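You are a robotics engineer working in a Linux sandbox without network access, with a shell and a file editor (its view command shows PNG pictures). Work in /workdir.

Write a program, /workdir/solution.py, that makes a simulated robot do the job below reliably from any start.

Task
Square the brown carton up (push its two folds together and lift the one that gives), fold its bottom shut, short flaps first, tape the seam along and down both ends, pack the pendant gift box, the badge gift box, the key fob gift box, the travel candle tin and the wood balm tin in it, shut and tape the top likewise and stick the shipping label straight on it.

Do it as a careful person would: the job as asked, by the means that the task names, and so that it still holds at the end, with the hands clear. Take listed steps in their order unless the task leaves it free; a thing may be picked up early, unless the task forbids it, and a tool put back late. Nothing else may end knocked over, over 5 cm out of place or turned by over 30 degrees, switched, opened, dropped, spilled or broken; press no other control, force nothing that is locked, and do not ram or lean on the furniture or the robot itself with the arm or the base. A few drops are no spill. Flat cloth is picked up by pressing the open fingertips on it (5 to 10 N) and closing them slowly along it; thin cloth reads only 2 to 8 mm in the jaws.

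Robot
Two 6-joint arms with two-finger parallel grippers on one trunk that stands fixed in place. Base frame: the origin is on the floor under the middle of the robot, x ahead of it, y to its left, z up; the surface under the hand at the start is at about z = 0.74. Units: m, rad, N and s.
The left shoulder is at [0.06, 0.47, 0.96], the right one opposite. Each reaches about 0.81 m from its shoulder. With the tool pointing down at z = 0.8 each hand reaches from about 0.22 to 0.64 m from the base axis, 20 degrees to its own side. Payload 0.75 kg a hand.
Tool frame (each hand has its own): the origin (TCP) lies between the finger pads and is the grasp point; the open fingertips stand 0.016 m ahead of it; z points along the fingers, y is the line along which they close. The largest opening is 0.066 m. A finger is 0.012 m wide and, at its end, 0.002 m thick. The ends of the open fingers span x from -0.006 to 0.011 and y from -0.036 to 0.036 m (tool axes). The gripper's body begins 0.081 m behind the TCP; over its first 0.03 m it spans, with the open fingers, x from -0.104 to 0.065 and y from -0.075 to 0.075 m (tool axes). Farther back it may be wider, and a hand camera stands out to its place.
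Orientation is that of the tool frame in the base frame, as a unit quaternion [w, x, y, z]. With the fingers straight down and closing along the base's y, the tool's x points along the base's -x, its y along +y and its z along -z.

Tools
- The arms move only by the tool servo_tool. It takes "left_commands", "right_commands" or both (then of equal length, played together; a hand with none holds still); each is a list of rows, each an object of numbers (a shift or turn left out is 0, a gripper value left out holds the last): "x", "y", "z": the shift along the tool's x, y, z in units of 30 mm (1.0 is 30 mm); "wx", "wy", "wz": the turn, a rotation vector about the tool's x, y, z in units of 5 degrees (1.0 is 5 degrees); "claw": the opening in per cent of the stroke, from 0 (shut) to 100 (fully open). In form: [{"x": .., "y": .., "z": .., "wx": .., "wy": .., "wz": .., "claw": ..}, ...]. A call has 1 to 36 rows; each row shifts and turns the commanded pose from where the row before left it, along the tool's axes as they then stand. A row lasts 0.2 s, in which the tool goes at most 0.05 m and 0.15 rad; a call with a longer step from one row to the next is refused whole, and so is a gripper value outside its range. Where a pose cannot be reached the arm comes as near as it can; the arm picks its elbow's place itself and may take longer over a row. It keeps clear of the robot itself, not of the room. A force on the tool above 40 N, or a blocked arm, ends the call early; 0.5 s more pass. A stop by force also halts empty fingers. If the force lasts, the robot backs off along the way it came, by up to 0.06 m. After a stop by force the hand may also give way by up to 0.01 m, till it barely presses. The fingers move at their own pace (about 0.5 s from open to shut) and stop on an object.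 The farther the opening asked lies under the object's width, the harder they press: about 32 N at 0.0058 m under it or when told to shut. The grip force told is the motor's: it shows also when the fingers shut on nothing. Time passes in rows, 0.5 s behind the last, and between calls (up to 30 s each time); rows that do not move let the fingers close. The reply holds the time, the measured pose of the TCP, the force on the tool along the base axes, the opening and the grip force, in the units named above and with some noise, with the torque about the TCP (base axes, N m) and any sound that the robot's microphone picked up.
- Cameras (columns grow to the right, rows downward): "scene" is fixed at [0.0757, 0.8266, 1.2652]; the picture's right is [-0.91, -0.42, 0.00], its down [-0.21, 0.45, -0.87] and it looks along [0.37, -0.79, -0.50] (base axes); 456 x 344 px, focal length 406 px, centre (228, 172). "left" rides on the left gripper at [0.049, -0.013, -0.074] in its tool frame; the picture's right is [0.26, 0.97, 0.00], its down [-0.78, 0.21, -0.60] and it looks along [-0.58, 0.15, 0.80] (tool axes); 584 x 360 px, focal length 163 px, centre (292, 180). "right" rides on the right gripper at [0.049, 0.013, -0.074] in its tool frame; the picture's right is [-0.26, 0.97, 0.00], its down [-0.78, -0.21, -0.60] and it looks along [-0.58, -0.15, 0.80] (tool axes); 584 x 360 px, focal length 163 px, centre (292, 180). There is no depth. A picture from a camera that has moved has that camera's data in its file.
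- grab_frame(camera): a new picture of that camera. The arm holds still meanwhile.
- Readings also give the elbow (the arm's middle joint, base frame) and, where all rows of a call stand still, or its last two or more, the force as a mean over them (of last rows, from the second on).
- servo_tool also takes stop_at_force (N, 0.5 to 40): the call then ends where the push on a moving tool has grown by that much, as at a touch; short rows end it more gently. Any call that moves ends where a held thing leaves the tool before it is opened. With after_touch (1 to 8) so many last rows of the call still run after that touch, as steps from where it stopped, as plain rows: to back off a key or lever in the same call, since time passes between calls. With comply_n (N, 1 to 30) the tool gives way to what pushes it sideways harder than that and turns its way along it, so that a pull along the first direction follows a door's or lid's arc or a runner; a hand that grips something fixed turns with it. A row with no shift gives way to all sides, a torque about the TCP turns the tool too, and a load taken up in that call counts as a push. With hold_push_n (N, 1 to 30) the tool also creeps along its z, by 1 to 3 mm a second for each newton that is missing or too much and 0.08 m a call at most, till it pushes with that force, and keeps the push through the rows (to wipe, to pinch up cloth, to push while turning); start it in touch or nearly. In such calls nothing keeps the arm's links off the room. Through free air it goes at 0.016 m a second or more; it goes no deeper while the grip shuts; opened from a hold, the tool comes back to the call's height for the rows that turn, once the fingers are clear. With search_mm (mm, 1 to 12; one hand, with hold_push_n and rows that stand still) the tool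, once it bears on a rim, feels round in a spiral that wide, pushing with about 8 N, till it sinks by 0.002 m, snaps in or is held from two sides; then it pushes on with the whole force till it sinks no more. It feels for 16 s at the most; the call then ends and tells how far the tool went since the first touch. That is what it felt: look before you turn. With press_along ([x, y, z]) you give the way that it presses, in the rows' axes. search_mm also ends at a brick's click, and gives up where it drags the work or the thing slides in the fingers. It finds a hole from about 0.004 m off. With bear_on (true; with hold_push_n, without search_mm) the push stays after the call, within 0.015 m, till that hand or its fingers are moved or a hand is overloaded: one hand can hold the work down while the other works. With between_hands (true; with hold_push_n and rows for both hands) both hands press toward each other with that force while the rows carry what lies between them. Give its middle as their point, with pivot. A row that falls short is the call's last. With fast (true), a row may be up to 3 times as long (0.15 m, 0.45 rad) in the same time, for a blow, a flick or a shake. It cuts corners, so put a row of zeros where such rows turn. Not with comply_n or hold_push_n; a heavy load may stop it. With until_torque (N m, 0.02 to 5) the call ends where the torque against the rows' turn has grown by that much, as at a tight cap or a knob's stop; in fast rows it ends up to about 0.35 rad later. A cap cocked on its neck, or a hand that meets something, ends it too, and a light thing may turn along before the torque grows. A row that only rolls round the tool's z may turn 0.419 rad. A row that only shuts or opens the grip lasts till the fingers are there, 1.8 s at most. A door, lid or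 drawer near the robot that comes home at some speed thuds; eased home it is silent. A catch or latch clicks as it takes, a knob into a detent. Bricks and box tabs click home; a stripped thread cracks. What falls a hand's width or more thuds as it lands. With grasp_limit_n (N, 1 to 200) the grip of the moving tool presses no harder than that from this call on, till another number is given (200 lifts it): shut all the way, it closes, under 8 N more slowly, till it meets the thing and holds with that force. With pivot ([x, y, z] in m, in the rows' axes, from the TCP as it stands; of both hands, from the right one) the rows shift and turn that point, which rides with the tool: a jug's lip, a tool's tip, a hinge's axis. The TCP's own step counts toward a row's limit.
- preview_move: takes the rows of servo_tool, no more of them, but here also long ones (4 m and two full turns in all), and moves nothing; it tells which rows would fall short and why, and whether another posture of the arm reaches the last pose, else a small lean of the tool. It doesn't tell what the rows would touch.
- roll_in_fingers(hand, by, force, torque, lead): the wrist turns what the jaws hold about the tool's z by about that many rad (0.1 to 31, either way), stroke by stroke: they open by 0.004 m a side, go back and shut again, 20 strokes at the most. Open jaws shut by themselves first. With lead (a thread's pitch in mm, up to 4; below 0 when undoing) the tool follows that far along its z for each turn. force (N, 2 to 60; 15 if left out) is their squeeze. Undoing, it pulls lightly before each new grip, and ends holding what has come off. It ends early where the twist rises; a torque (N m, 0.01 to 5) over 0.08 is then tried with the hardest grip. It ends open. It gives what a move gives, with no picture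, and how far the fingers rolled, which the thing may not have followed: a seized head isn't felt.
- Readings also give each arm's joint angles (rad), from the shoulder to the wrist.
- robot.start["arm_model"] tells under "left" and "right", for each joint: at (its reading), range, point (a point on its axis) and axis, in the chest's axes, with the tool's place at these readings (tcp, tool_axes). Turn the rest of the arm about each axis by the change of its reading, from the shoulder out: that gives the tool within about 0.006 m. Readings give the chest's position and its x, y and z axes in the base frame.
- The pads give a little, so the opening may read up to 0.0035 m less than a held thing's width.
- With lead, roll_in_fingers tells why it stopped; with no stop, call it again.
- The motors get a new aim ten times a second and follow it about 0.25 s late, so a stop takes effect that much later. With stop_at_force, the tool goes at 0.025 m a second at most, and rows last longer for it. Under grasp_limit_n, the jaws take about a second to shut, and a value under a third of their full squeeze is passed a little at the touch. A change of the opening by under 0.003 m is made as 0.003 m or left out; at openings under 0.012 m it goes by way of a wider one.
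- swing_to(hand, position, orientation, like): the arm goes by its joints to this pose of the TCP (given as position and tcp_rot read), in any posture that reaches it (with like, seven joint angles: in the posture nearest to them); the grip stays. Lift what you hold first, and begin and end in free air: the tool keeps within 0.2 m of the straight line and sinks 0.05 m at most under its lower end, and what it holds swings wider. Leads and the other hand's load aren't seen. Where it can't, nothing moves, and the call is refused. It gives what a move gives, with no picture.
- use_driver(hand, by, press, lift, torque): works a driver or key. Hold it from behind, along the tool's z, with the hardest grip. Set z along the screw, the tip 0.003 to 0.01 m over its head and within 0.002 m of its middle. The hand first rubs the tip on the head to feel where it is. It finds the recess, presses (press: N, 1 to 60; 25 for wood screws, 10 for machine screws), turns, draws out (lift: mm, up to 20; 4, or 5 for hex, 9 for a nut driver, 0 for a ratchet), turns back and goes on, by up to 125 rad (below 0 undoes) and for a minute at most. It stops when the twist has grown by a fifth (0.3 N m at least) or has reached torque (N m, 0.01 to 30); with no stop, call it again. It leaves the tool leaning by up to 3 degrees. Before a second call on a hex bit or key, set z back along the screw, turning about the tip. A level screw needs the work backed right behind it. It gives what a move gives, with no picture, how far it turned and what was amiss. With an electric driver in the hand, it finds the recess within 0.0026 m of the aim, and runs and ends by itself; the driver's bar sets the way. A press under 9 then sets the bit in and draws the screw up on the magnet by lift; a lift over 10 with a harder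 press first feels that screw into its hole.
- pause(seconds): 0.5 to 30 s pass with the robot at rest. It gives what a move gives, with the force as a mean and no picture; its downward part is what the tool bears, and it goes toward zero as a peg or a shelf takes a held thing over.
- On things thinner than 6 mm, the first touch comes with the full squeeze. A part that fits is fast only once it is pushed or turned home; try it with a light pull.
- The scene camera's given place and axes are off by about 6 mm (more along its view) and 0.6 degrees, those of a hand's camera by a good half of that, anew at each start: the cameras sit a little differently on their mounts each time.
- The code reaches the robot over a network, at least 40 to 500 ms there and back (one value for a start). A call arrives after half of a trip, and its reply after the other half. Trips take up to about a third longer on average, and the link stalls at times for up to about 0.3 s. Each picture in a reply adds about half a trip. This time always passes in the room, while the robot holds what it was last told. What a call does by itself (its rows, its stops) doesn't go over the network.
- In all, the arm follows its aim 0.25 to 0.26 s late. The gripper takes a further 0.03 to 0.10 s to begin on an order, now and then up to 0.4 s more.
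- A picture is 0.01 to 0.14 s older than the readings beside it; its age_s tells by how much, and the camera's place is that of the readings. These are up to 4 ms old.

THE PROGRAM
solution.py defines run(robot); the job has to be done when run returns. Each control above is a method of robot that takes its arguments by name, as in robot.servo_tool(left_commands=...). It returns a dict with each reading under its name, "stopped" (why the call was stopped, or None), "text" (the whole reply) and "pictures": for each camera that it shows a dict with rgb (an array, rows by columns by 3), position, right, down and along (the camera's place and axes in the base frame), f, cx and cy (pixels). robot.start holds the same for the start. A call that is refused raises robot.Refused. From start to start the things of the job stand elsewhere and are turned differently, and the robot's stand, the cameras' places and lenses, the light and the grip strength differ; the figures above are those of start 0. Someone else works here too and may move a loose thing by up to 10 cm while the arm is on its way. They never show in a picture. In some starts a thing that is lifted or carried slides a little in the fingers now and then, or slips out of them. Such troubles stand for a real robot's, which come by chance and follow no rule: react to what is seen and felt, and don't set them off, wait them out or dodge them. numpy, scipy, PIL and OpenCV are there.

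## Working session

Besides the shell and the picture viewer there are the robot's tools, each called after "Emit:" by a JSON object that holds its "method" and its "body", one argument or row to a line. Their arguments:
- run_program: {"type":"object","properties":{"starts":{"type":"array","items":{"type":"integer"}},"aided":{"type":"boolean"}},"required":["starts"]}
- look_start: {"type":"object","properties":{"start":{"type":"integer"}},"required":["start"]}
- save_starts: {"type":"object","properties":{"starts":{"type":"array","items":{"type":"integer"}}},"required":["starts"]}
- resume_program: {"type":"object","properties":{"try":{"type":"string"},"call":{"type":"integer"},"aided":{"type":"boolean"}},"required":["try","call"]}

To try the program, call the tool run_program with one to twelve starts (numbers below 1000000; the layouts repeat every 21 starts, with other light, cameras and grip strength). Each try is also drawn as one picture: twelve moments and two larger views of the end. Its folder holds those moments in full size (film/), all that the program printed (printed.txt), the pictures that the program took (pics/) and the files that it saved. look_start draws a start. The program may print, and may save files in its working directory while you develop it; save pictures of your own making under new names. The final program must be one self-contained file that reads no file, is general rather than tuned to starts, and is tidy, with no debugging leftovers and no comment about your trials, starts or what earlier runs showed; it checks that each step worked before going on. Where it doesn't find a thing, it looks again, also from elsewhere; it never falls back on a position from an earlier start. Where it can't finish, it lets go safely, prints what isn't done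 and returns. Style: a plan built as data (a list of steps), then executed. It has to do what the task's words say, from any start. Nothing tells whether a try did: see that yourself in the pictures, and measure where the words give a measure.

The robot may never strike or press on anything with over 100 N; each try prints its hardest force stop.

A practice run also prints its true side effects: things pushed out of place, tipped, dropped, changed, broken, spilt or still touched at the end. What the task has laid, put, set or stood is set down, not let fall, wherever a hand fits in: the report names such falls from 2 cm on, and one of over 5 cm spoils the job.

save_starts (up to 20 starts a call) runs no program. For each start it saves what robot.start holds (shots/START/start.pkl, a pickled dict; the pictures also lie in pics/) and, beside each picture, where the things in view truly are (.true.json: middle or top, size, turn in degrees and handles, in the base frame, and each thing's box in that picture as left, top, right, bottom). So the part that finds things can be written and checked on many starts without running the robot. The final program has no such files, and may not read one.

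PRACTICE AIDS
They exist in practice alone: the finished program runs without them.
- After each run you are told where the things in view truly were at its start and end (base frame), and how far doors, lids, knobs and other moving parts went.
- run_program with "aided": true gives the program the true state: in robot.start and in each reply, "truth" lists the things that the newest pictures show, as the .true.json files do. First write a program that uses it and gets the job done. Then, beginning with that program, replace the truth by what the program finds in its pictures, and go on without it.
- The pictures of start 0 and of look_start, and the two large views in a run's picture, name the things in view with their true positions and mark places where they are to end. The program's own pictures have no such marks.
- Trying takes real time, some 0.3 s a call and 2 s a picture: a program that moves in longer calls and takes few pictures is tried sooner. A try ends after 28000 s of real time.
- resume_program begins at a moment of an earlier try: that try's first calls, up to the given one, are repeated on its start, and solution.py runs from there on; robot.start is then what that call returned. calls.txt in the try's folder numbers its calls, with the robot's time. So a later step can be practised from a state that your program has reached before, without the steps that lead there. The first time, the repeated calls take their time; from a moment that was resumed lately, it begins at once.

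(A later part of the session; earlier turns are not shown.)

```bash
cd /workdir/w/src; wc -l *; cat 1_geometry.py 5_motion.py
```

```text
  174 1_geometry.py
  225 2_vision.py
  116 3_things.py
   50 4_calibration.py
  218 5_motion.py
  200 6_setup.py
  145 7_carton.py
  236 8_taping.py
   82 8a_packing.py
   36 9_plan.py
 1482 total
"""Set a flat carton up, pack five things in it, tape it shut and label it.

The job is the list PLAN at the end of this file. Lengths are in m, forces in N, poses are
4 x 4 matrices in the base frame, and angles are in degrees except for joint angles.
"""
from dataclasses import dataclass, field, replace

import cv2
import numpy as np
from numpy.linalg import inv, norm
from scipy.spatial.transform import Rotation

X, Y, Z = np.eye(3)
HANDS = ("left", "right")
SIDE = {"left": 1, "right": -1}
TABLE = 0.74


class Trouble(Exception):
    """A step did not come out as it should."""


class Blocked(Trouble):
    """A move was stopped on its way."""


# ---------------------------------------------------------------- geometry

def vec(*values):
    return np.array(values, float)


def unit(v):
    return v / norm(v)


def sin(angle):
    return np.sin(np.radians(angle))


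def cos(angle):
    return np.cos(np.radians(angle))


def wrap(angle, period=360):
    return (angle + period / 2) % period - period / 2


def heading(v):
    return np.degrees(np.arctan2(v[1], v[0]))


def shift(*p):
    T = np.eye(4)
    T[:3, 3] = p if len(p) == 3 else p[0]
    return T


def spin(w):
    """The turn by a rotation vector (rad)."""
    T = np.eye(4)
    T[:3, :3] = cv2.Rodrigues(np.asarray(w, float))[0]
    return T


def turn(axis, angle):
    return spin(axis * np.radians(angle))


def turn_about(point, axis, angle):
    return shift(point) @ turn(axis, angle) @ shift(-point)


def axes(x, y, z):
    T = np.eye(4)
    T[:3, :3] = np.column_stack([x, y, z])
    return T


def pointing(z, x):
    """Axes with this z, and with their x as near as can be to this x."""
    z = unit(z)
    x = unit(x - z * (x @ z))
    return axes(x, np.cross(z, x), z)


def place(T):
    return T[:3, 3].copy()


def attitude(T):
    return shift(-place(T)) @ T


def apply(T, points):
    return points @ T[:3, :3].T + T[:3, 3]


def along(T, v):
    return T[:3, :3] @ v


def rotvec(T):
    return Rotation.from_matrix(T[:3, :3]).as_rotvec()


def nudge(x):
    """The pose made of a shift and a rotation vector."""
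    return shift(x[:3]) @ spin(x[3:6])


def slide(T, x):
    """T shifted on the table by x[0] and x[1] and turned by x[2] about its own middle."""
    return shift(x[0], x[1], 0) @ turn_about(place(T), Z, x[2]) @ T


def blend(A, B, t):
    return shift((1 - t) * place(A) + t * place(B)) @ attitude(A) @ spin(t * rotvec(inv(A) @ B))


def apart(A, B):
    """Distance (m) and angle (rad) between two poses."""
    return norm(place(A) - place(B)), norm(rotvec(inv(A) @ B))


DOWN = axes(-X, Y, -Z)


# ---------------------------------------------------------------- kinematics

SHOULDER = {"left": vec(0.06, 0.47, 0.96), "right": vec(0.06, -0.47, 0.96)}
JOINT_SIGN = {"left": vec(-1, 1, 1, -1, 1, -1), "right": np.ones(6)}
JOINT_LOW = vec(-3.054, -1.815, 0.035, -3.054, -1.833, -3.054)
JOINT_HIGH = vec(3.054, 1.222, 3.107, 3.054, 2.199, 3.054)
UPPER_ARM, FOREARM, HAND = vec(0.06, 0, 0.3), 0.3, 0.2
FLANGE = axes(-Z, Y, X)


def chain(hand, q):
    """The tool's pose, and a point on each joint's axis with that axis."""
    T, points, lines = shift(SHOULDER[hand]), [], []
    links = (0 * X, UPPER_ARM, X * FOREARM, 0 * X, 0 * X, X * HAND)
    angles = q * JOINT_SIGN[hand] - vec(0, 0, np.pi / 2, 0, 0, 0)
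    for axis, angle, link, sign in zip((Z, Y, Y, X, Y, X), angles, links, JOINT_SIGN[hand]):
        points.append(T[:3, 3])
        lines.append(along(T, axis) * sign)
        T = T @ spin(axis * angle) @ shift(link)
    return T @ FLANGE, np.array(points), np.array(lines)


def forward(hand, q):
    return chain(hand, q)[0]


def inverse(hand, T, near):
    """The joint angles for a tool pose, with the wrist bent the same way as in `near`."""
    wrist = apply(T, -Z * HAND) - SHOULDER[hand]
    upper, lean = norm(UPPER_ARM), np.arctan2(UPPER_ARM[0], UPPER_ARM[2])
    bend = np.arccos(np.clip((wrist @ wrist - upper**2 - FOREARM**2) / (2 * upper * FOREARM), -1, 0.97))
    dip = np.arctan2(-wrist[2], norm(wrist[:2]))
    pitch = dip - np.arctan2(FOREARM * np.sin(bend), upper + FOREARM * np.cos(bend))
    yaw = np.arctan2(wrist[1], wrist[0])
    M = inv(spin(Z * yaw) @ spin(Y * (pitch + bend))) @ T @ inv(FLANGE)
    s = 1 if near[4] > 0 else -1
    return JOINT_SIGN[hand] * vec(
        yaw, pitch + np.pi / 2 - lean, bend + lean, np.arctan2(s * M[1, 0], -s * M[2, 0]),
        s * np.arccos(np.clip(M[0, 0], -1, 1)), np.arctan2(s * M[0, 1], s * M[0, 2]))


def torques(hand, q, point, force):
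    """The joint torques that a force at a point of the tool frame makes."""
    T, points, lines = chain(hand, q)
    return np.cross(lines, apply(T, point) - points) @ force


# ---------------------------------------------------------------- motion

STIFFNESS = vec(75, 250, 220, 75, 150, 13)            # N m / rad
FRICTION = vec(1.8, 13.0, 8.0, 4.0, 4.0, 3.8) / 1000  # rad that a joint trails its command
SAG = vec(0, 0.045, 0.016, 0.113, 0.13, 0)            # rad / m of the hand's lever
TIP = vec(0.003, 0, 0.016)
FINGER = 0.033


@dataclass
class Goal:
    """A true pose of the tool, and the force that it is to push with at a point of the tool."""
    pose: np.ndarray
    push: np.ndarray = field(default_factory=lambda: np.zeros(3))
    at: np.ndarray = field(default_factory=TIP.copy)

    def moved(self, T):
        return replace(self, pose=T @ self.pose, push=along(T, self.push))

    def toward(self, other, t):
        pose = blend(self.pose @ shift(other.at), other.pose @ shift(other.at), t) @ shift(-other.at)
        return Goal(pose, (1 - t) * self.push + t * other.push, other.at)


def tip(point, way, push=0 * Z, at=TIP):
    """The goal that brings the fingertips (or the tool's point `at`) to a point."""
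    return Goal(shift(point) @ attitude(way) @ shift(-at), np.array(push, float), at)


class Arm:
    """Turns true joint angles into commands that allow for offsets, friction, sag and loads."""

    def __init__(self, hand, read):
        self.hand = hand
        self.offset = np.zeros(6)
        self.weight, self.weight_at = 0, np.zeros(3)
        self.anchor(read)

    def anchor(self, q):
        self.q = self.strained = q
        self.goal = Goal(forward(self.hand, q))
        self.sent = forward(self.hand, q - self.offset)
        self.slack, self.trim = np.zeros(6), np.zeros(6)

    def solve(self, pose, near=None):
        q = inverse(self.hand, pose, self.q if near is None else near)
        read = q - self.offset
        if apart(forward(self.hand, q), pose)[0] > 0.004 or (read < JOINT_LOW).any() or (read > JOINT_HIGH).any():
            raise Trouble(f"the {self.hand} arm cannot reach {place(pose).round(2)}")
        return q

    def command(self, q, goal):
        load = torques(self.hand, q, goal.at, goal.push) + torques(self.hand, q, self.weight_at, Z * self.weight)
        strained = q + self.trim + load / STIFFNESS
        self.slack = np.clip(self.slack + (strained - self.strained) / 0.0015, -1, 1)
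        self.q, self.goal, self.strained = q, goal, strained
        lift = SAG * torques(self.hand, q, -Z * 0.12, Z)
        return forward(self.hand, strained - self.offset + self.slack * FRICTION + lift)

    def row(self, pose):
        step, self.sent = inv(self.sent) @ pose, pose
        values = np.r_[place(step) / 0.03, np.degrees(rotvec(step)) / 5]
        return dict(zip(("x", "y", "z", "wx", "wy", "wz"), values.tolist()))


class Rig:
    """The robot's arms, cameras and microphone."""

    def __init__(self, robot):
        self.robot, self.reading, self.sounds = robot, robot.start, []
        self.calibration = Calibration()
        self.arms = {hand: Arm(hand, self.read(hand)) for hand in HANDS}
        self.whites = {name: View(picture).white for name, picture in robot.start["pictures"].items()}

    def call(self, tool, **arguments):
        reply = getattr(self.robot, tool)(**arguments)
        self.sounds += [line for line in reply["text"].splitlines() if line.startswith("heard")]
        if "left_position" in reply:
            self.reading = reply
        return reply

    def heard(self, sound):
        """Whether this sound has come since it was last asked."""
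        heard, self.sounds = any(sound in line for line in self.sounds), []
        return heard

    def read(self, hand):
        return np.delete(self.reading[hand + "_joint angles"], 2)

    def joints(self, hand):
        return self.read(hand) + self.arms[hand].offset

    def tool(self, hand):
        return forward(hand, self.joints(hand))

    def goal(self, hand):
        return self.arms[hand].goal

    def gap(self, hand):
        return self.reading[hand + "_finger_gap"]

    def adopt(self, calibration):
        self.calibration = calibration
        for hand, arm in self.arms.items():
            change, arm.offset = calibration.offset[hand] - arm.offset, calibration.offset[hand]
            arm.q, arm.strained = arm.q + change, arm.strained + change
            arm.goal = Goal(forward(hand, arm.q))

    def look(self, camera):
        view = View(self.call("grab_frame", camera=camera)["pictures"][camera], self.whites[camera])
        view.camera = camera
        if camera in HANDS:
            view.joints = self.read(camera)
            view.in_tool = inv(forward(camera, view.joints)) @ view.told
        view.pose = self.calibration.pose(view)
        return view

    def send(self, tracks, claw, **options):
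        """Send tracks as rows; returns why the robot stopped, if it did."""
        poses = {hand: [self.arms[hand].command(*step) for step in track] for hand, track in tracks.items()}
        rows = {hand: [] for hand in tracks}
        for step in zip(*poses.values()):
            ends = {hand: (self.arms[hand].sent, pose) for hand, pose in zip(poses, step)}
            parts = int(max(max(np.divide(apart(*pair), (0.045, 0.14))) for pair in ends.values())) + 1
            for hand, pair in ends.items():
                rows[hand] += [self.arms[hand].row(blend(*pair, (k + 1) / parts)) for k in range(parts)]
        for hand, opening in claw.items():
            if opening is not None:
                rows[hand][0]["claw"] = float(opening)
        for first in range(0, max(map(len, rows.values())), 36):
            commands = {hand + "_commands": rows[hand][first:first + 36] for hand in rows}
            reply = self.call("servo_tool", **commands, **options)
            if reply["stopped"] or "out of reach" in reply["text"]:
                return reply["stopped"] or "a pose is out of reach"

    def play(self, tracks, claw=None, **options):
        """Play, for each hand, a list of (joint angles, goal); the lists are equally long.

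        Joint friction alone can read as a force stop, so a move is taken up again after one.
        """
        claw = claw if isinstance(claw, dict) else dict.fromkeys(tracks, claw)
        for _ in range(3):
            idle = {hand: (arm.q, arm.goal) for hand, arm in self.arms.items()}
            why = self.send(tracks, claw, **options)
            if not why:
                return
            for hand in HANDS:
                self.swing(hand, self.joints(hand))
            distances = sum(norm([q - self.joints(hand) for q, _ in track], axis=1) for hand, track in tracks.items())
            tracks = {hand: tracks.get(hand, [idle[hand]] * len(distances))[distances.argmin():] for hand in HANDS}
        raise Blocked(why)

    def move(self, *stages, step=0.02, swivel=0.08, **options):
        """Go in straight lines through stages, each of them a goal for one hand or both."""
        tracks = {hand: [(self.arms[hand].q, self.goal(hand))] for hand in stages[0]}
        for stage in stages:
            n = int(max(max(np.divide(apart(tracks[h][-1][1].pose, stage[h].pose), (step, swivel))) for h in tracks)) + 1
            for hand, track in tracks.items():
                q, start = track[-1]
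                for k in range(n):
                    goal = start.toward(stage[hand], (k + 1) / n)
                    track.append((self.arms[hand].solve(goal.pose, q), goal))
        self.play({hand: track[1:] for hand, track in tracks.items()}, **options)

    def travel(self, *stages, step=0.035, swivel=0.12, **options):
        """Go through free air by the joints; a stage gives each hand a goal or joint angles."""
        tracks = {hand: [self.arms[hand].q] for hand in stages[0]}
        for stage in stages:
            ends, n = {}, 1
            for hand, track in tracks.items():
                end = stage[hand]
                ends[hand] = self.arms[hand].solve(end.pose, track[-1]) if isinstance(end, Goal) else np.array(end)
                poses = [forward(hand, q) for q in np.linspace(track[-1], ends[hand], 11)]
                n = max(n, 1 + int(10 * max(max(np.divide(apart(*p), (step, swivel))) for p in zip(poses, poses[1:]))))
            for hand, track in tracks.items():
                track += list(np.linspace(track[-1], ends[hand], n + 1)[1:])
        for hand in tracks:
            self.arms[hand].trim = np.zeros(6)
        self.play({h: [(q, Goal(forward(h, q))) for q in track[1:]] for h, track in tracks.items()}, **options)

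    def swing(self, hand, q):
        """A joint move by the robot itself: it can flip the wrist, and it sets the command anew."""
        arm = self.arms[hand]
        arm.anchor(q)
        arm.sent = arm.command(q, arm.goal)
        why = self.call("swing_to", hand=hand, position=place(arm.sent).tolist(),
                        orientation=np.roll(Rotation.from_matrix(arm.sent[:3, :3]).as_quat(), 1).tolist(),
                        like=np.insert(q - arm.offset, 2, 0).tolist())["stopped"]
        if why:
            arm.anchor(self.joints(hand))
            raise Blocked(why)

    def hold(self, *hands, **options):
        self.play({hand: [(self.arms[hand].q, self.goal(hand))] for hand in hands}, **options)

    def grip(self, hand, opening, limit=200):
        self.hold(hand, claw=opening, grasp_limit_n=limit)

    def miss(self, hand):
        """How far the point that the goal is about lies from where it should."""
        goal = self.goal(hand)
        return apply(self.tool(hand), goal.at) - apply(goal.pose, goal.at)

    def settle(self, *hands, within=0.0012):
        """Take out what friction has left, in free air."""
        for _ in range(3):
            astray = [hand for hand in hands if norm(self.miss(hand)) > within]
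            if not astray:
                return
            for hand in astray:
                self.arms[hand].trim += 0.7 * (self.arms[hand].q - self.joints(hand))
            self.hold(*astray)

    def nudge(self, step=0.02, claw=None, **shifts):
        """Shift hands from their goals, and end their push."""
        self.move({h: Goal(shift(d) @ self.goal(h).pose) for h, d in shifts.items()}, step=step, claw=claw)
```

```bash
cd /workdir/w/src; cat 8_taping.py 9_plan.py; cat ../mk.py ../dev.py
```

```text
# ---------------------------------------------------------------- taping

GRIP = shift(0.05, 0, -0.005) @ axes(X, -Y, -Z) @ turn(Y, 35)
GUN_HULL = np.vstack([drum(*ROLLER[:2], ROLLER_RADIUS, (-0.029, 0.025))[0], drum(0.129, 0.026, 0.053, (-0.024, 0.024))[0],
                      block((0.06, 0.2), (-0.02, 0.03), (-0.029,))])


def gun_goal(job, gun, push=0 * Z):
    """The right hand's goal that puts the gun at this pose."""
    return Goal(gun @ inv(job.gun_in_tool), np.array(push, float), apply(job.gun_in_tool, ROLLER))


def reared(lying, t, lift=0):
    """The gun on its way from lying flat (t = 0) to standing on its roller (t = 1).

    It first swings to the right of the forearm's line, to keep the wrist from passing through straight.
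    """
    swing = np.clip(heading(place(lying) - SHOULDER["right"]) - 45 - heading(lying[:3, 0]), -60, -10)
    gun = (lying @ shift(ROLLER) @ turn(Z, swing * min(1, 2.5 * t)) @ turn(Y, 45 * t ** 1.3) @ turn(X, 55 * t ** 3)
           @ shift(-ROLLER))
    return shift(0, 0, TABLE + lift - apply(gun, GUN_HULL)[:, 2].min()) @ gun


def see_gun(job):
    """Bring the gun's pose in the hand up to date."""
    rig, known = job.rig, job.gun_in_tool
    result = fit_world([rig.look("right")], [HANDLE_AND_HUB], lambda x: rig.tool("right") @ nudge(x) @ known,
                       (0.003, 0.002, 0.003, 0.02, 0.08, 0.08), reaches=(40, 30, 20, 12, 6, 4, 4))
    if result.hits < 40:
        raise Trouble("the tape gun is not in the hand as it should be")
    job.gun_in_tool = nudge(result.x) @ known


def take_gun(job):
    """Grip the handle and rear the gun up on its roller, since it would twist out if lifted flat."""
    rig, arm = job.rig, job.rig.arms["right"]
    lying = approach(job, "right", GUN, lambda pose: Goal(shift(0.09 * Z) @ pose @ GRIP))
    if job.gun_home is None or apart(lying, job.gun_home)[0] > 0.03:
        job.gun_home = lying
    rig.move({"right": Goal(shift(0.03 * Z) @ lying @ GRIP)}, claw=62)
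    rig.settle("right")
    rig.move({"right": Goal(lying @ GRIP)}, step=0.01)
    rig.settle("right")
    rig.grip("right", 0)
    if not 0.015 < rig.gap("right") < 0.026:
        raise Trouble("the hand has missed the tape gun")
    job.gun_in_tool = inv(rig.tool("right")) @ lying
    see_gun(job)
    arm.weight, arm.weight_at = GUN_WEIGHT / 2, apply(job.gun_in_tool, GUN_BALANCE)
    rig.move(*[{"right": gun_goal(job, reared(lying, t, 0.002 * t))} for t in np.linspace(0.1, 1, 10)], swivel=0.05)
    arm.weight = GUN_WEIGHT
    rig.move({"right": gun_goal(job, reared(lying, 1, 0.05))})
    see_gun(job)


def put_gun_back(job):
    rig, arm, lying = job.rig, job.rig.arms["right"], job.gun_home
    rig.move({"right": gun_goal(job, reared(lying, 1, 0.05))}, step=0.025)
    see_gun(job)
    rig.move({"right": gun_goal(job, reared(lying, 1, 0.002))}, step=0.012)
    arm.weight = GUN_WEIGHT / 2
    rig.move(*[{"right": gun_goal(job, reared(lying, t, 0.002 * t))} for t in np.linspace(0.9, 0.1, 9)], swivel=0.05)
    see_gun(job)
    rig.move({"right": gun_goal(job, lying)}, swivel=0.05)
    arm.weight, job.gun_in_tool = 0, None
    rig.grip("right", 70)
    rig.nudge(right=vec(-0.01, 0, 0.09))


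@dataclass(frozen=True)
class Spot:
    """A point of the tape's way, in the carton's level frame, and how far the gun leans ahead there.

    `facing` is 0 on the first end wall, 90 on top and 180 on the last.
    """
    along_seam: float
    height: float
    facing: float
    lean: float

    def point(self):
        return vec(0, self.along_seam, self.height)

    def normal(self):
        return vec(0, -cos(self.facing), sin(self.facing))


FIRST_WALL = [Spot(-END, TOP - depth, 0, lean) for depth, lean in ((0.044, -56), (0.025, -62), (0.007, -64))]
FIRST_EDGE = [Spot(-END, TOP, facing, lean) for facing, lean in ((0, -62), (30, -42), (60, -21), (90, 0))]
SEAM = [Spot(s, TOP, 90, max(0, 100 * s)) for s in np.linspace(-0.1, 0.1, 11)]
LAST_EDGE = [Spot(END, TOP, facing, lean) for facing, lean in ((90, 10), (120, 27), (150, 44), (180, 60))]
LAST_WALL = [Spot(END, TOP - depth, 180, 60) for depth in (0.005, 0.025, 0.044)]


def rolling(job, spot, force=0, clear=0):
    """The stage with the roller pressed on a spot, or held clear of it.

    A gun that has cocked in the jaws is left so, and only its roller is brought to the spot.
    """
    deck, roller = job.carton.deck(), spot.point() + spot.normal() * (ROLLER_RADIUS + 0.001 + clear)
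    cocked = spin(-Z * np.arcsin(job.gun_in_tool[1, 0]))
    gun = deck @ shift(roller) @ turn(X, -spot.lean) @ axes(-Z, -Y, -X) @ cocked @ shift(-ROLLER)
    return {"right": gun_goal(job, gun, along(deck, -force * spot.normal()))}


def dab(job, spot):
    """Press the roller on a spot till the tape is heard to run, and no harder."""
    rig = job.rig
    rig.move(rolling(job, spot, clear=0.008), step=0.01, swivel=0.06)
    see_gun(job)
    rig.move(rolling(job, spot, clear=0.008))
    rig.settle("right")
    rig.heard("rip")
    gap = rig.gap("right")
    for force in range(1, 10):
        rig.move(rolling(job, spot, force), step=0.004)
        if rig.heard("rip"):
            break
        if abs(rig.gap("right") - gap) > 0.0002:
            gap = rig.gap("right")
            see_gun(job); gun(job, tag=f"  c{force}")
    gun(job, "right", tag=f"f{force}")
    rig.move(rolling(job, spot), rolling(job, spot, clear=0.008), step=0.008)


def stroke(job, spots):
    """Roll the tape on along the top."""
    rig = job.rig
    rig.move(rolling(job, spots[0], clear=0.008), step=0.015)
    see_gun(job)
    rig.move(rolling(job, spots[0], clear=0.008))
    rig.settle("right")
    rig.move(rolling(job, spots[0]), rolling(job, spots[0], 6), step=0.004); gun(job, "right")
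    rig.move(*[rolling(job, spot, 6) for spot in spots[1:]], step=0.007); gun(job, "right")
    rig.move(rolling(job, spots[-1]), rolling(job, spots[-1], clear=0.008), step=0.008)


def hold_seam(job):
    """Press both long flaps down, one with each finger of the left hand."""
    rig, deck = job.rig, job.carton.deck()

    def holding(height, force=0):
        way = pointing(vec(0, -sin(36), -cos(36)), Y)
        return {"left": tip(vec(0, 0.07, TOP + height), way, -Z * force).moved(deck)}

    rig.travel(holding(0.1), claw=90)
    rig.move(holding(0.06))
    rig.settle("left")
    rig.move(holding(0.04, 4), holding(0.002, 12), holding(0.002, 22), step=0.008)
    up = job.carton.upper_end()
    job.carton.flaps.update({(up, 0): 90, (up, 2): 90})


def hold_flap(job):
    """Move the left hand out of the gun's way, to press on the far flap alone."""
    rig, deck = job.rig, job.carton.deck()

    def holding(height, force=0):
        way = pointing(tilted(DOWN, 50, 48)[:3, 2], -X)
        return {"left": tip(vec(0.058, 0.02, TOP + height), way, -Z * force).moved(deck)}

    rig.nudge(left=along(deck, vec(0, 0, 0.001)))
    rig.nudge(left=along(deck, vec(0.01, 0.03, 0.05)))
    rig.travel(holding(0.05), claw=0)
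    rig.move(holding(0.002), holding(0.002, 18), step=0.012)


def cut(job):
    """Tip the gun back, so that the tape lies over the blade, and draw it away till the tape parts."""
    rig, spot = job.rig, Spot(END, TOP - 0.05, 180, 35)
    rig.heard("snap")
    rig.move(rolling(job, spot, clear=0.025), step=0.01, swivel=0.05)
    for height in (0.05, 0.08, 0.11):
        rig.move(rolling(job, replace(spot, height=TOP + height), clear=0.025), step=0.015)
        if rig.heard("snap"):
            return


def lay_strip(job):
    """Lay a strip up one end wall, along the seam and down the other."""
    rig, waiting = job.rig, Spot(-END - 0.06, TOP + 0.02, 90, 0)
    hold_seam(job)
    take_gun(job)
    rig.move(rolling(job, waiting), step=0.025)
    rig.move(rolling(job, FIRST_WALL[0], clear=0.025), step=0.025)
    for spot in FIRST_WALL:
        dab(job, spot)
    rig.move(*[rolling(job, spot, clear=0.01) for spot in FIRST_EDGE], swivel=0.06)
    stroke(job, SEAM[:6])
    hold_flap(job)
    stroke(job, SEAM[4:])
    rig.move(*[rolling(job, spot, clear=0.01) for spot in LAST_EDGE], swivel=0.06)
    checkpoint(job, 'last')
    for spot in LAST_WALL:
        dab(job, spot)
    cut(job)
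    rig.nudge(left=Z * 0.001)
    rig.nudge(left=vec(0, 0.1, 0.06))
    rig.travel({"left": REST})
    rig.move(rolling(job, SEAM[5], clear=0.04), rolling(job, waiting), step=0.025)
    put_gun_back(job)
    rig.travel({"right": REST}, claw=100)


def is_taped(job):
    """Look at the seam from both ends; tape shows as a change of colour from the card beside it."""
    watch(job)
    track(job, flaps=(5, 0))
    rig, deck = job.rig, job.carton.deck()
    rig.travel({"left": tip(vec(0, 0.16, 0.1), pointing(vec(0, -0.4, -1), -Z)).moved(deck),
                "right": tip(vec(0, -0.17, 0.1), pointing(vec(0.5, 0.5, -1), -Z)).moved(deck)})
    views = [rig.look(hand) for hand in HANDS]
    watch(job)

    def taped(spot, view):
        point = spot.point() - Z * 0.006 * (spot.facing != 90)
        if along(deck, spot.normal()) @ unit(place(view.pose) - apply(deck, point)) < 0.15:
            return False
        pixels = view.pixel(view.local(apply(deck, point + block((-0.045, -0.012, 0.012, 0.045), (0,), (0,)))))[None]
        colours = np.array([sample(image, pixels)[0] for image in (view.u, view.v, np.log(view.bright))])
        change = norm(colours[:, 1:3].mean(1) - colours[:, ::3].mean(1))
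        print('%s%.2f' % (view.camera[0], change), end=' ')
        return change > 0.15 and colours[2].min() > -1.2

    return all([any([taped(spot, view) for view in views]) for spot in FIRST_WALL + SEAM + LAST_WALL])


def tape(job):
    for _ in range(3):
        lay_strip(job)
        if is_taped(job):
            return
        raise Trouble('dev')
    raise Trouble("the tape does not stick all the way")

# ---------------------------------------------------------------- the plan

PLAN = [
    ("look round and calibrate the arms", survey, ()),
    ("lay the flat carton straight", straighten, ()),
    ("square the carton up", square_up, ()),
    ("stand it bottom up", roll, (0, 90, (-0.035, 0.028), level(0.39, 0, STANDING))),
    ("fold the bottom's short flaps", fold_short_flaps, (level(0.425, -0.075, STANDING, 46),)),
    ("fold the bottom's long flaps", fold_long_flaps, ()),
    ("tape the bottom", tape, ()),
    ("turn the carton straight", slew, (level(0.41, 0, STANDING),)),
    ("lay it on its side", roll, (90, 0, (-0.035, 0.028), level(0.37, 0.02, ON_ITS_SIDE))),
    ("stand it on its bottom", roll, (9, -81, (0.026, 0.034), level(0.36, 0.045, SEATED))),
    ("open the top wide", spread_long_flaps, ()),
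    ("pack the pendant gift box", pack, (PENDANT, level(0.036, 0, FLOOR))),
    ("pack the badge gift box", pack, (BADGE, level(-0.036, 0, FLOOR, 180))),
    ("pack the key fob gift box", pack, (KEY_FOB, level(-0.028, 0, FLOOR + 2 * BADGE.height, 180))),
    ("pack the travel candle tin", pack, (CANDLE, level(0.04, 0, FLOOR + 2 * PENDANT.height))),
    ("pack the wood balm tin", pack, (BALM, level(-0.019, 0.004, FLOOR + 2 * (BADGE.height + KEY_FOB.height), 90))),
    ("fold the top's short flaps", fold_short_flaps, (level(0.425, -0.075, SEATED, 46),)),
    ("fold the top's long flaps", fold_long_flaps, ()),
    ("tape the top", tape, ()),
]


def run(robot):
    job = Job(robot)
    for number, (name, action, arguments) in enumerate(PLAN):
        try:
            action(job, *arguments)
        except (Trouble, robot.Refused) as why:
            print(f"Stopped at '{name}': {why}")
            print("Not done:", "; ".join(step[0] for step in PLAN[number:]))
            return
    print("The carton is packed, taped and labelled.")
"""mk.py LAST [run state first] < extra"""
import sys,glob,zlib,base64,pickle,os
src=''.join(open(f).read() for f in sorted(glob.glob('/workdir/w/src/*.py')))
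if sys.argv[1]=='final': open('/workdir/solution.py','w').write(src);sys.exit()
last=int(sys.argv[1]);state='';first=0
if len(sys.argv)>2:
    d=glob.glob(f'/workdir/runs/{sys.argv[2]}*')[0];b=open(f'{d}/state_{sys.argv[3]}.pkl','rb').read();state=base64.b64encode(zlib.compress(b)).decode()
    first=int(sys.argv[4] if len(sys.argv)>4 else sys.argv[3]) if (len(sys.argv)>4 or sys.argv[3].isdigit()) else 99;print('resume',os.path.basename(d),'call',pickle.loads(b)[0])
extra='' if sys.stdin.isatty() else sys.stdin.read()
s=src+open('/workdir/w/dev.py').read()+f'STATE={state!r};FIRST={first};LAST={last}\n'+extra
compile(s,'s','exec');open('/workdir/solution.py','w').write(s)

# ======== development tail
import pickle, base64, zlib, traceback
np.set_printoptions(suppress=True,linewidth=200,precision=1)
class Spy:
    def __init__(s,r,n=0): s.r=r;s.n=n;s.start=r.start;s.Refused=r.Refused;s.T={};s.seen=[];s.log=[]
    def __getattr__(s,k):
        def f(**a):
            s.n+=1
            o=getattr(s.r,k)(**a)
            for l in o['text'].splitlines():
                if l.startswith('heard') and HEAR: print('    #',s.n,l)
                elif 'short' in l or 'meet' in l: print('    #',s.n,'TEXT',l[:200])
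            if o.get('stopped'): print('    #',s.n,'STOP',o['stopped'])
            if o.get('truth'): s.seen=o['truth'];s.T.update({t['name']:dict(t,n=s.n) for t in o['truth']})
            return o
        return f
HEAR=True
_play=Rig.play
def play(self,tracks,claw=None,**o):
    _play(self,tracks,claw,**o)
    for h in tracks:
        a=self.arms[h];self.robot.log.append(dict(n=self.robot.n,h=h,q=a.q,got=self.joints(h),slack=a.slack,trim=a.trim.copy(),push=a.goal.push,w=a.weight,F=self.reading[h+'_wrist_force'],sent=inverse(h,a.sent,a.q)+a.offset))
Rig.play=play
_look=Rig.look
def look(self,c):
    v=_look(self,c);v.n=self.robot.n;VIEWS.append(dict(n=v.n,camera=c,pose=v.pose,white=v.white,focal=v.focal,centre=v.centre,truth=self.robot.seen,tool={h:self.tool(h) for h in HANDS},gap={h:self.gap(h) for h in HANDS},rgb=v.rgb));return v
Rig.look=look;VIEWS=[]
PARTS={'':(0,-.076,0),'back wall':(0,.076,0),'left wall':(.11,0,0),'right wall':(-.11,0,0)}
for e,s_ in(('bottom',-1),('top',1)): PARTS.update({f'front {e} flap':(0,-.076,s_*.051),f'back {e} flap':(0,.076,s_*.051),f'left {e} flap':(.11,0,s_*.047),f'right {e} flap':(-.11,0,s_*.047)})
def st(job,tag=''):
    r=job.rig;print('  ',r.robot.n,tag,*[f"{h[0]} miss {r.miss(h)*1e3} {np.degrees(rotvec(r.tool(h)@inv(r.goal(h).pose)))} F {np.array(r.reading[h+'_wrist_force'])} g{r.gap(h)*1e3:.0f}" for h in HANDS])
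def truth(job,*cams,tag=''):
    r=job.rig;n0=r.robot.n
    for c in cams: r.look(c)
    T={k:t for k,t in r.robot.T.items() if t['n']>(n0 if cams else n0-4)};o=[];P=[];Q=[];wall=None
    for n,t in T.items():
        k=n[13:]
        if n.startswith('brown carton') and k in PARTS:
            P.append(PARTS[k]);Q.append(t['pivot'] if 'flap' in k else t['centre'])
            if 'flap' in k and abs(t['now'])>1.5: o.append(''.join(w[0] for w in k.split()[:2])+' %.0f'%t['now'])
            if 'wall' in k: wall=t['now'] if 'back' not in k else 180-t['now']
    s=''
    if wall is not None and wall>80 and wall<100 and len(P)>2:
        P,Q=np.array(P),np.array(Q);M=np.eye(4);M[:3,:3]=Rotation.align_vectors(Q-Q.mean(0),P-P.mean(0))[0].as_matrix();M[:3,3]=Q.mean(0)-M[:3,:3]@P.mean(0);job.true=M
        s=f'c {place(M)*1e3} yaw {heading(M[:3,0])-90:.1f}'
        if job.carton: s+=f' est-true {place(inv(Carton(M,90).deck())@job.carton.deck())*1e3} {wrap(heading(job.carton.pose[:3,0])-heading(M[:3,0])):.1f} sq {job.carton.squared:.1f}'
    elif 'brown carton' in T:
        t=T['brown carton'];s=f"front {t['centre']} yaw {t['yaw']+90} tilt {t['tilt']}"
        if job.carton: s+=f" est {apply(job.carton.pose,vec(0,-.076,0))*1e3} {heading(job.carton.pose[:3,0])-90:.1f} {job.carton.squared:.0f}"
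    print('   >>',r.robot.n,tag,s,'wall',wall,*o)
def I(v): return ','.join('%.0f'%(a*1e3) for a in v)
def gun(job,*cams,tag=''):
    from scipy.optimize import least_squares
    r=job.rig
    for c in cams: r.look(c)
    t=r.robot.T.get('red tape gun')
    if not t or t['n']<r.robot.n-2: print('   no gun');return
    est=r.tool('right')@job.gun_in_tool;c,h=np.array(t['centre']),np.array(t['handles'][0])
    def res(w):
        G=spin(w)@attitude(est);return np.r_[(along(G,vec(.0938,.0169,0))-(c-h))*1000,np.degrees(np.arccos(np.clip(G[2,2],-1,1)))-t['tilt'],w*2]
    G=shift(h)@spin(least_squares(res,np.zeros(3)).x)@attitude(est);D=inv(Carton(job.true,90).deck() if hasattr(job,'true') else job.carton.deck());L=D@G
    print('   G',r.robot.n,tag,'at',I(apply(L,ROLLER)-Z*TOP),'e-t',I(apply(D@est,ROLLER)-apply(L,ROLLER)),'t%.0f l%.0f y%.0f'%(np.degrees(np.arctan2(-L[1,0],-L[2,0])),np.degrees(np.arcsin(L[2,2])),np.degrees(np.arcsin(L[1,2]))),'miss',I(along(D,r.miss('right'))),'F',I(along(D,np.array(r.reading['right_wrist_force']))/1e3),'g%.1f'%(r.gap('right')*1e3))
    job.truegun=G
def item(job,thing,hand):
    t=job.rig.robot.T.get(thing.name)
    if not t or t['n']<job.rig.robot.n: print('     not seen');return
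    c=np.array(t['centre']);tool=job.rig.tool(hand)
    print('     I',thing.name[:8],'at',I(c),'yaw',t['yaw'],'tilt',t['tilt'],'in carton',I(apply(inv(Carton(job.true,90).deck()),c)) if hasattr(job,'true') else '','in hand',I(apply(PINCH@inv(tool),c)-Z*thing.height))
def checkpoint(job,name):
    r=job.rig;spy=r.robot;r.robot=None;rd=r.reading;r.reading={k:v for k,v in rd.items() if k.startswith(HANDS)}
    d={k:v for k,v in vars(job).items()}
    pickle.dump((spy.n,pack(d)),open(f'state_{name}.pkl','wb'));r.robot=spy
def pack(o):
    if isinstance(o,dict): return {k:pack(v) for k,v in o.items()}
    if isinstance(o,(list,tuple)): return type(o)(pack(v) for v in o)
    if type(o).__name__ in globals() and hasattr(o,'__dict__') and not isinstance(o,type): return {'__c':type(o).__name__,**pack(vars(o))}
    return o
def unpack(o):
    if isinstance(o,dict):
        d={k:unpack(v) for k,v in o.items() if k!='__c'}
        if '__c' not in o: return d
        x=object.__new__(globals()[o['__c']]);vars(x).update(d);return x
    if isinstance(o,(list,tuple)): return type(o)(unpack(v) for v in o)
    return o
def run(robot):
    if STATE:
        n,d=pickle.loads(zlib.decompress(base64.b64decode(STATE)));job=object.__new__(Job);vars(job).update(FRESH());vars(job).update(unpack(d));job.rig.robot=Spy(robot,n)
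    else: job=Job(Spy(robot))
    try:
        for number,(name,action,arguments) in list(enumerate(PLAN))[FIRST:LAST+1]:
            action(job,*arguments);print(f'[{number}] {name}: done, call {job.rig.robot.n}, t {job.rig.reading.get("clock")}');checkpoint(job,number+1)
            if AFTER: truth(job)
        if 'extra' in globals(): extra(job)
    except Exception as e: print('FAILED at call',job.rig.robot.n,type(e).__name__,e,[f'{f.name}:{f.lineno}' for f in traceback.extract_tb(e.__traceback__)[1:]]);truth(job,'scene')
    pickle.dump(job.rig.robot.log,open('log.pkl','wb'));pickle.dump(VIEWS,open('views.pkl','wb'))
def FRESH(): return dict(places={},gun_in_tool=None,gun_home=None)
AFTER=True
```

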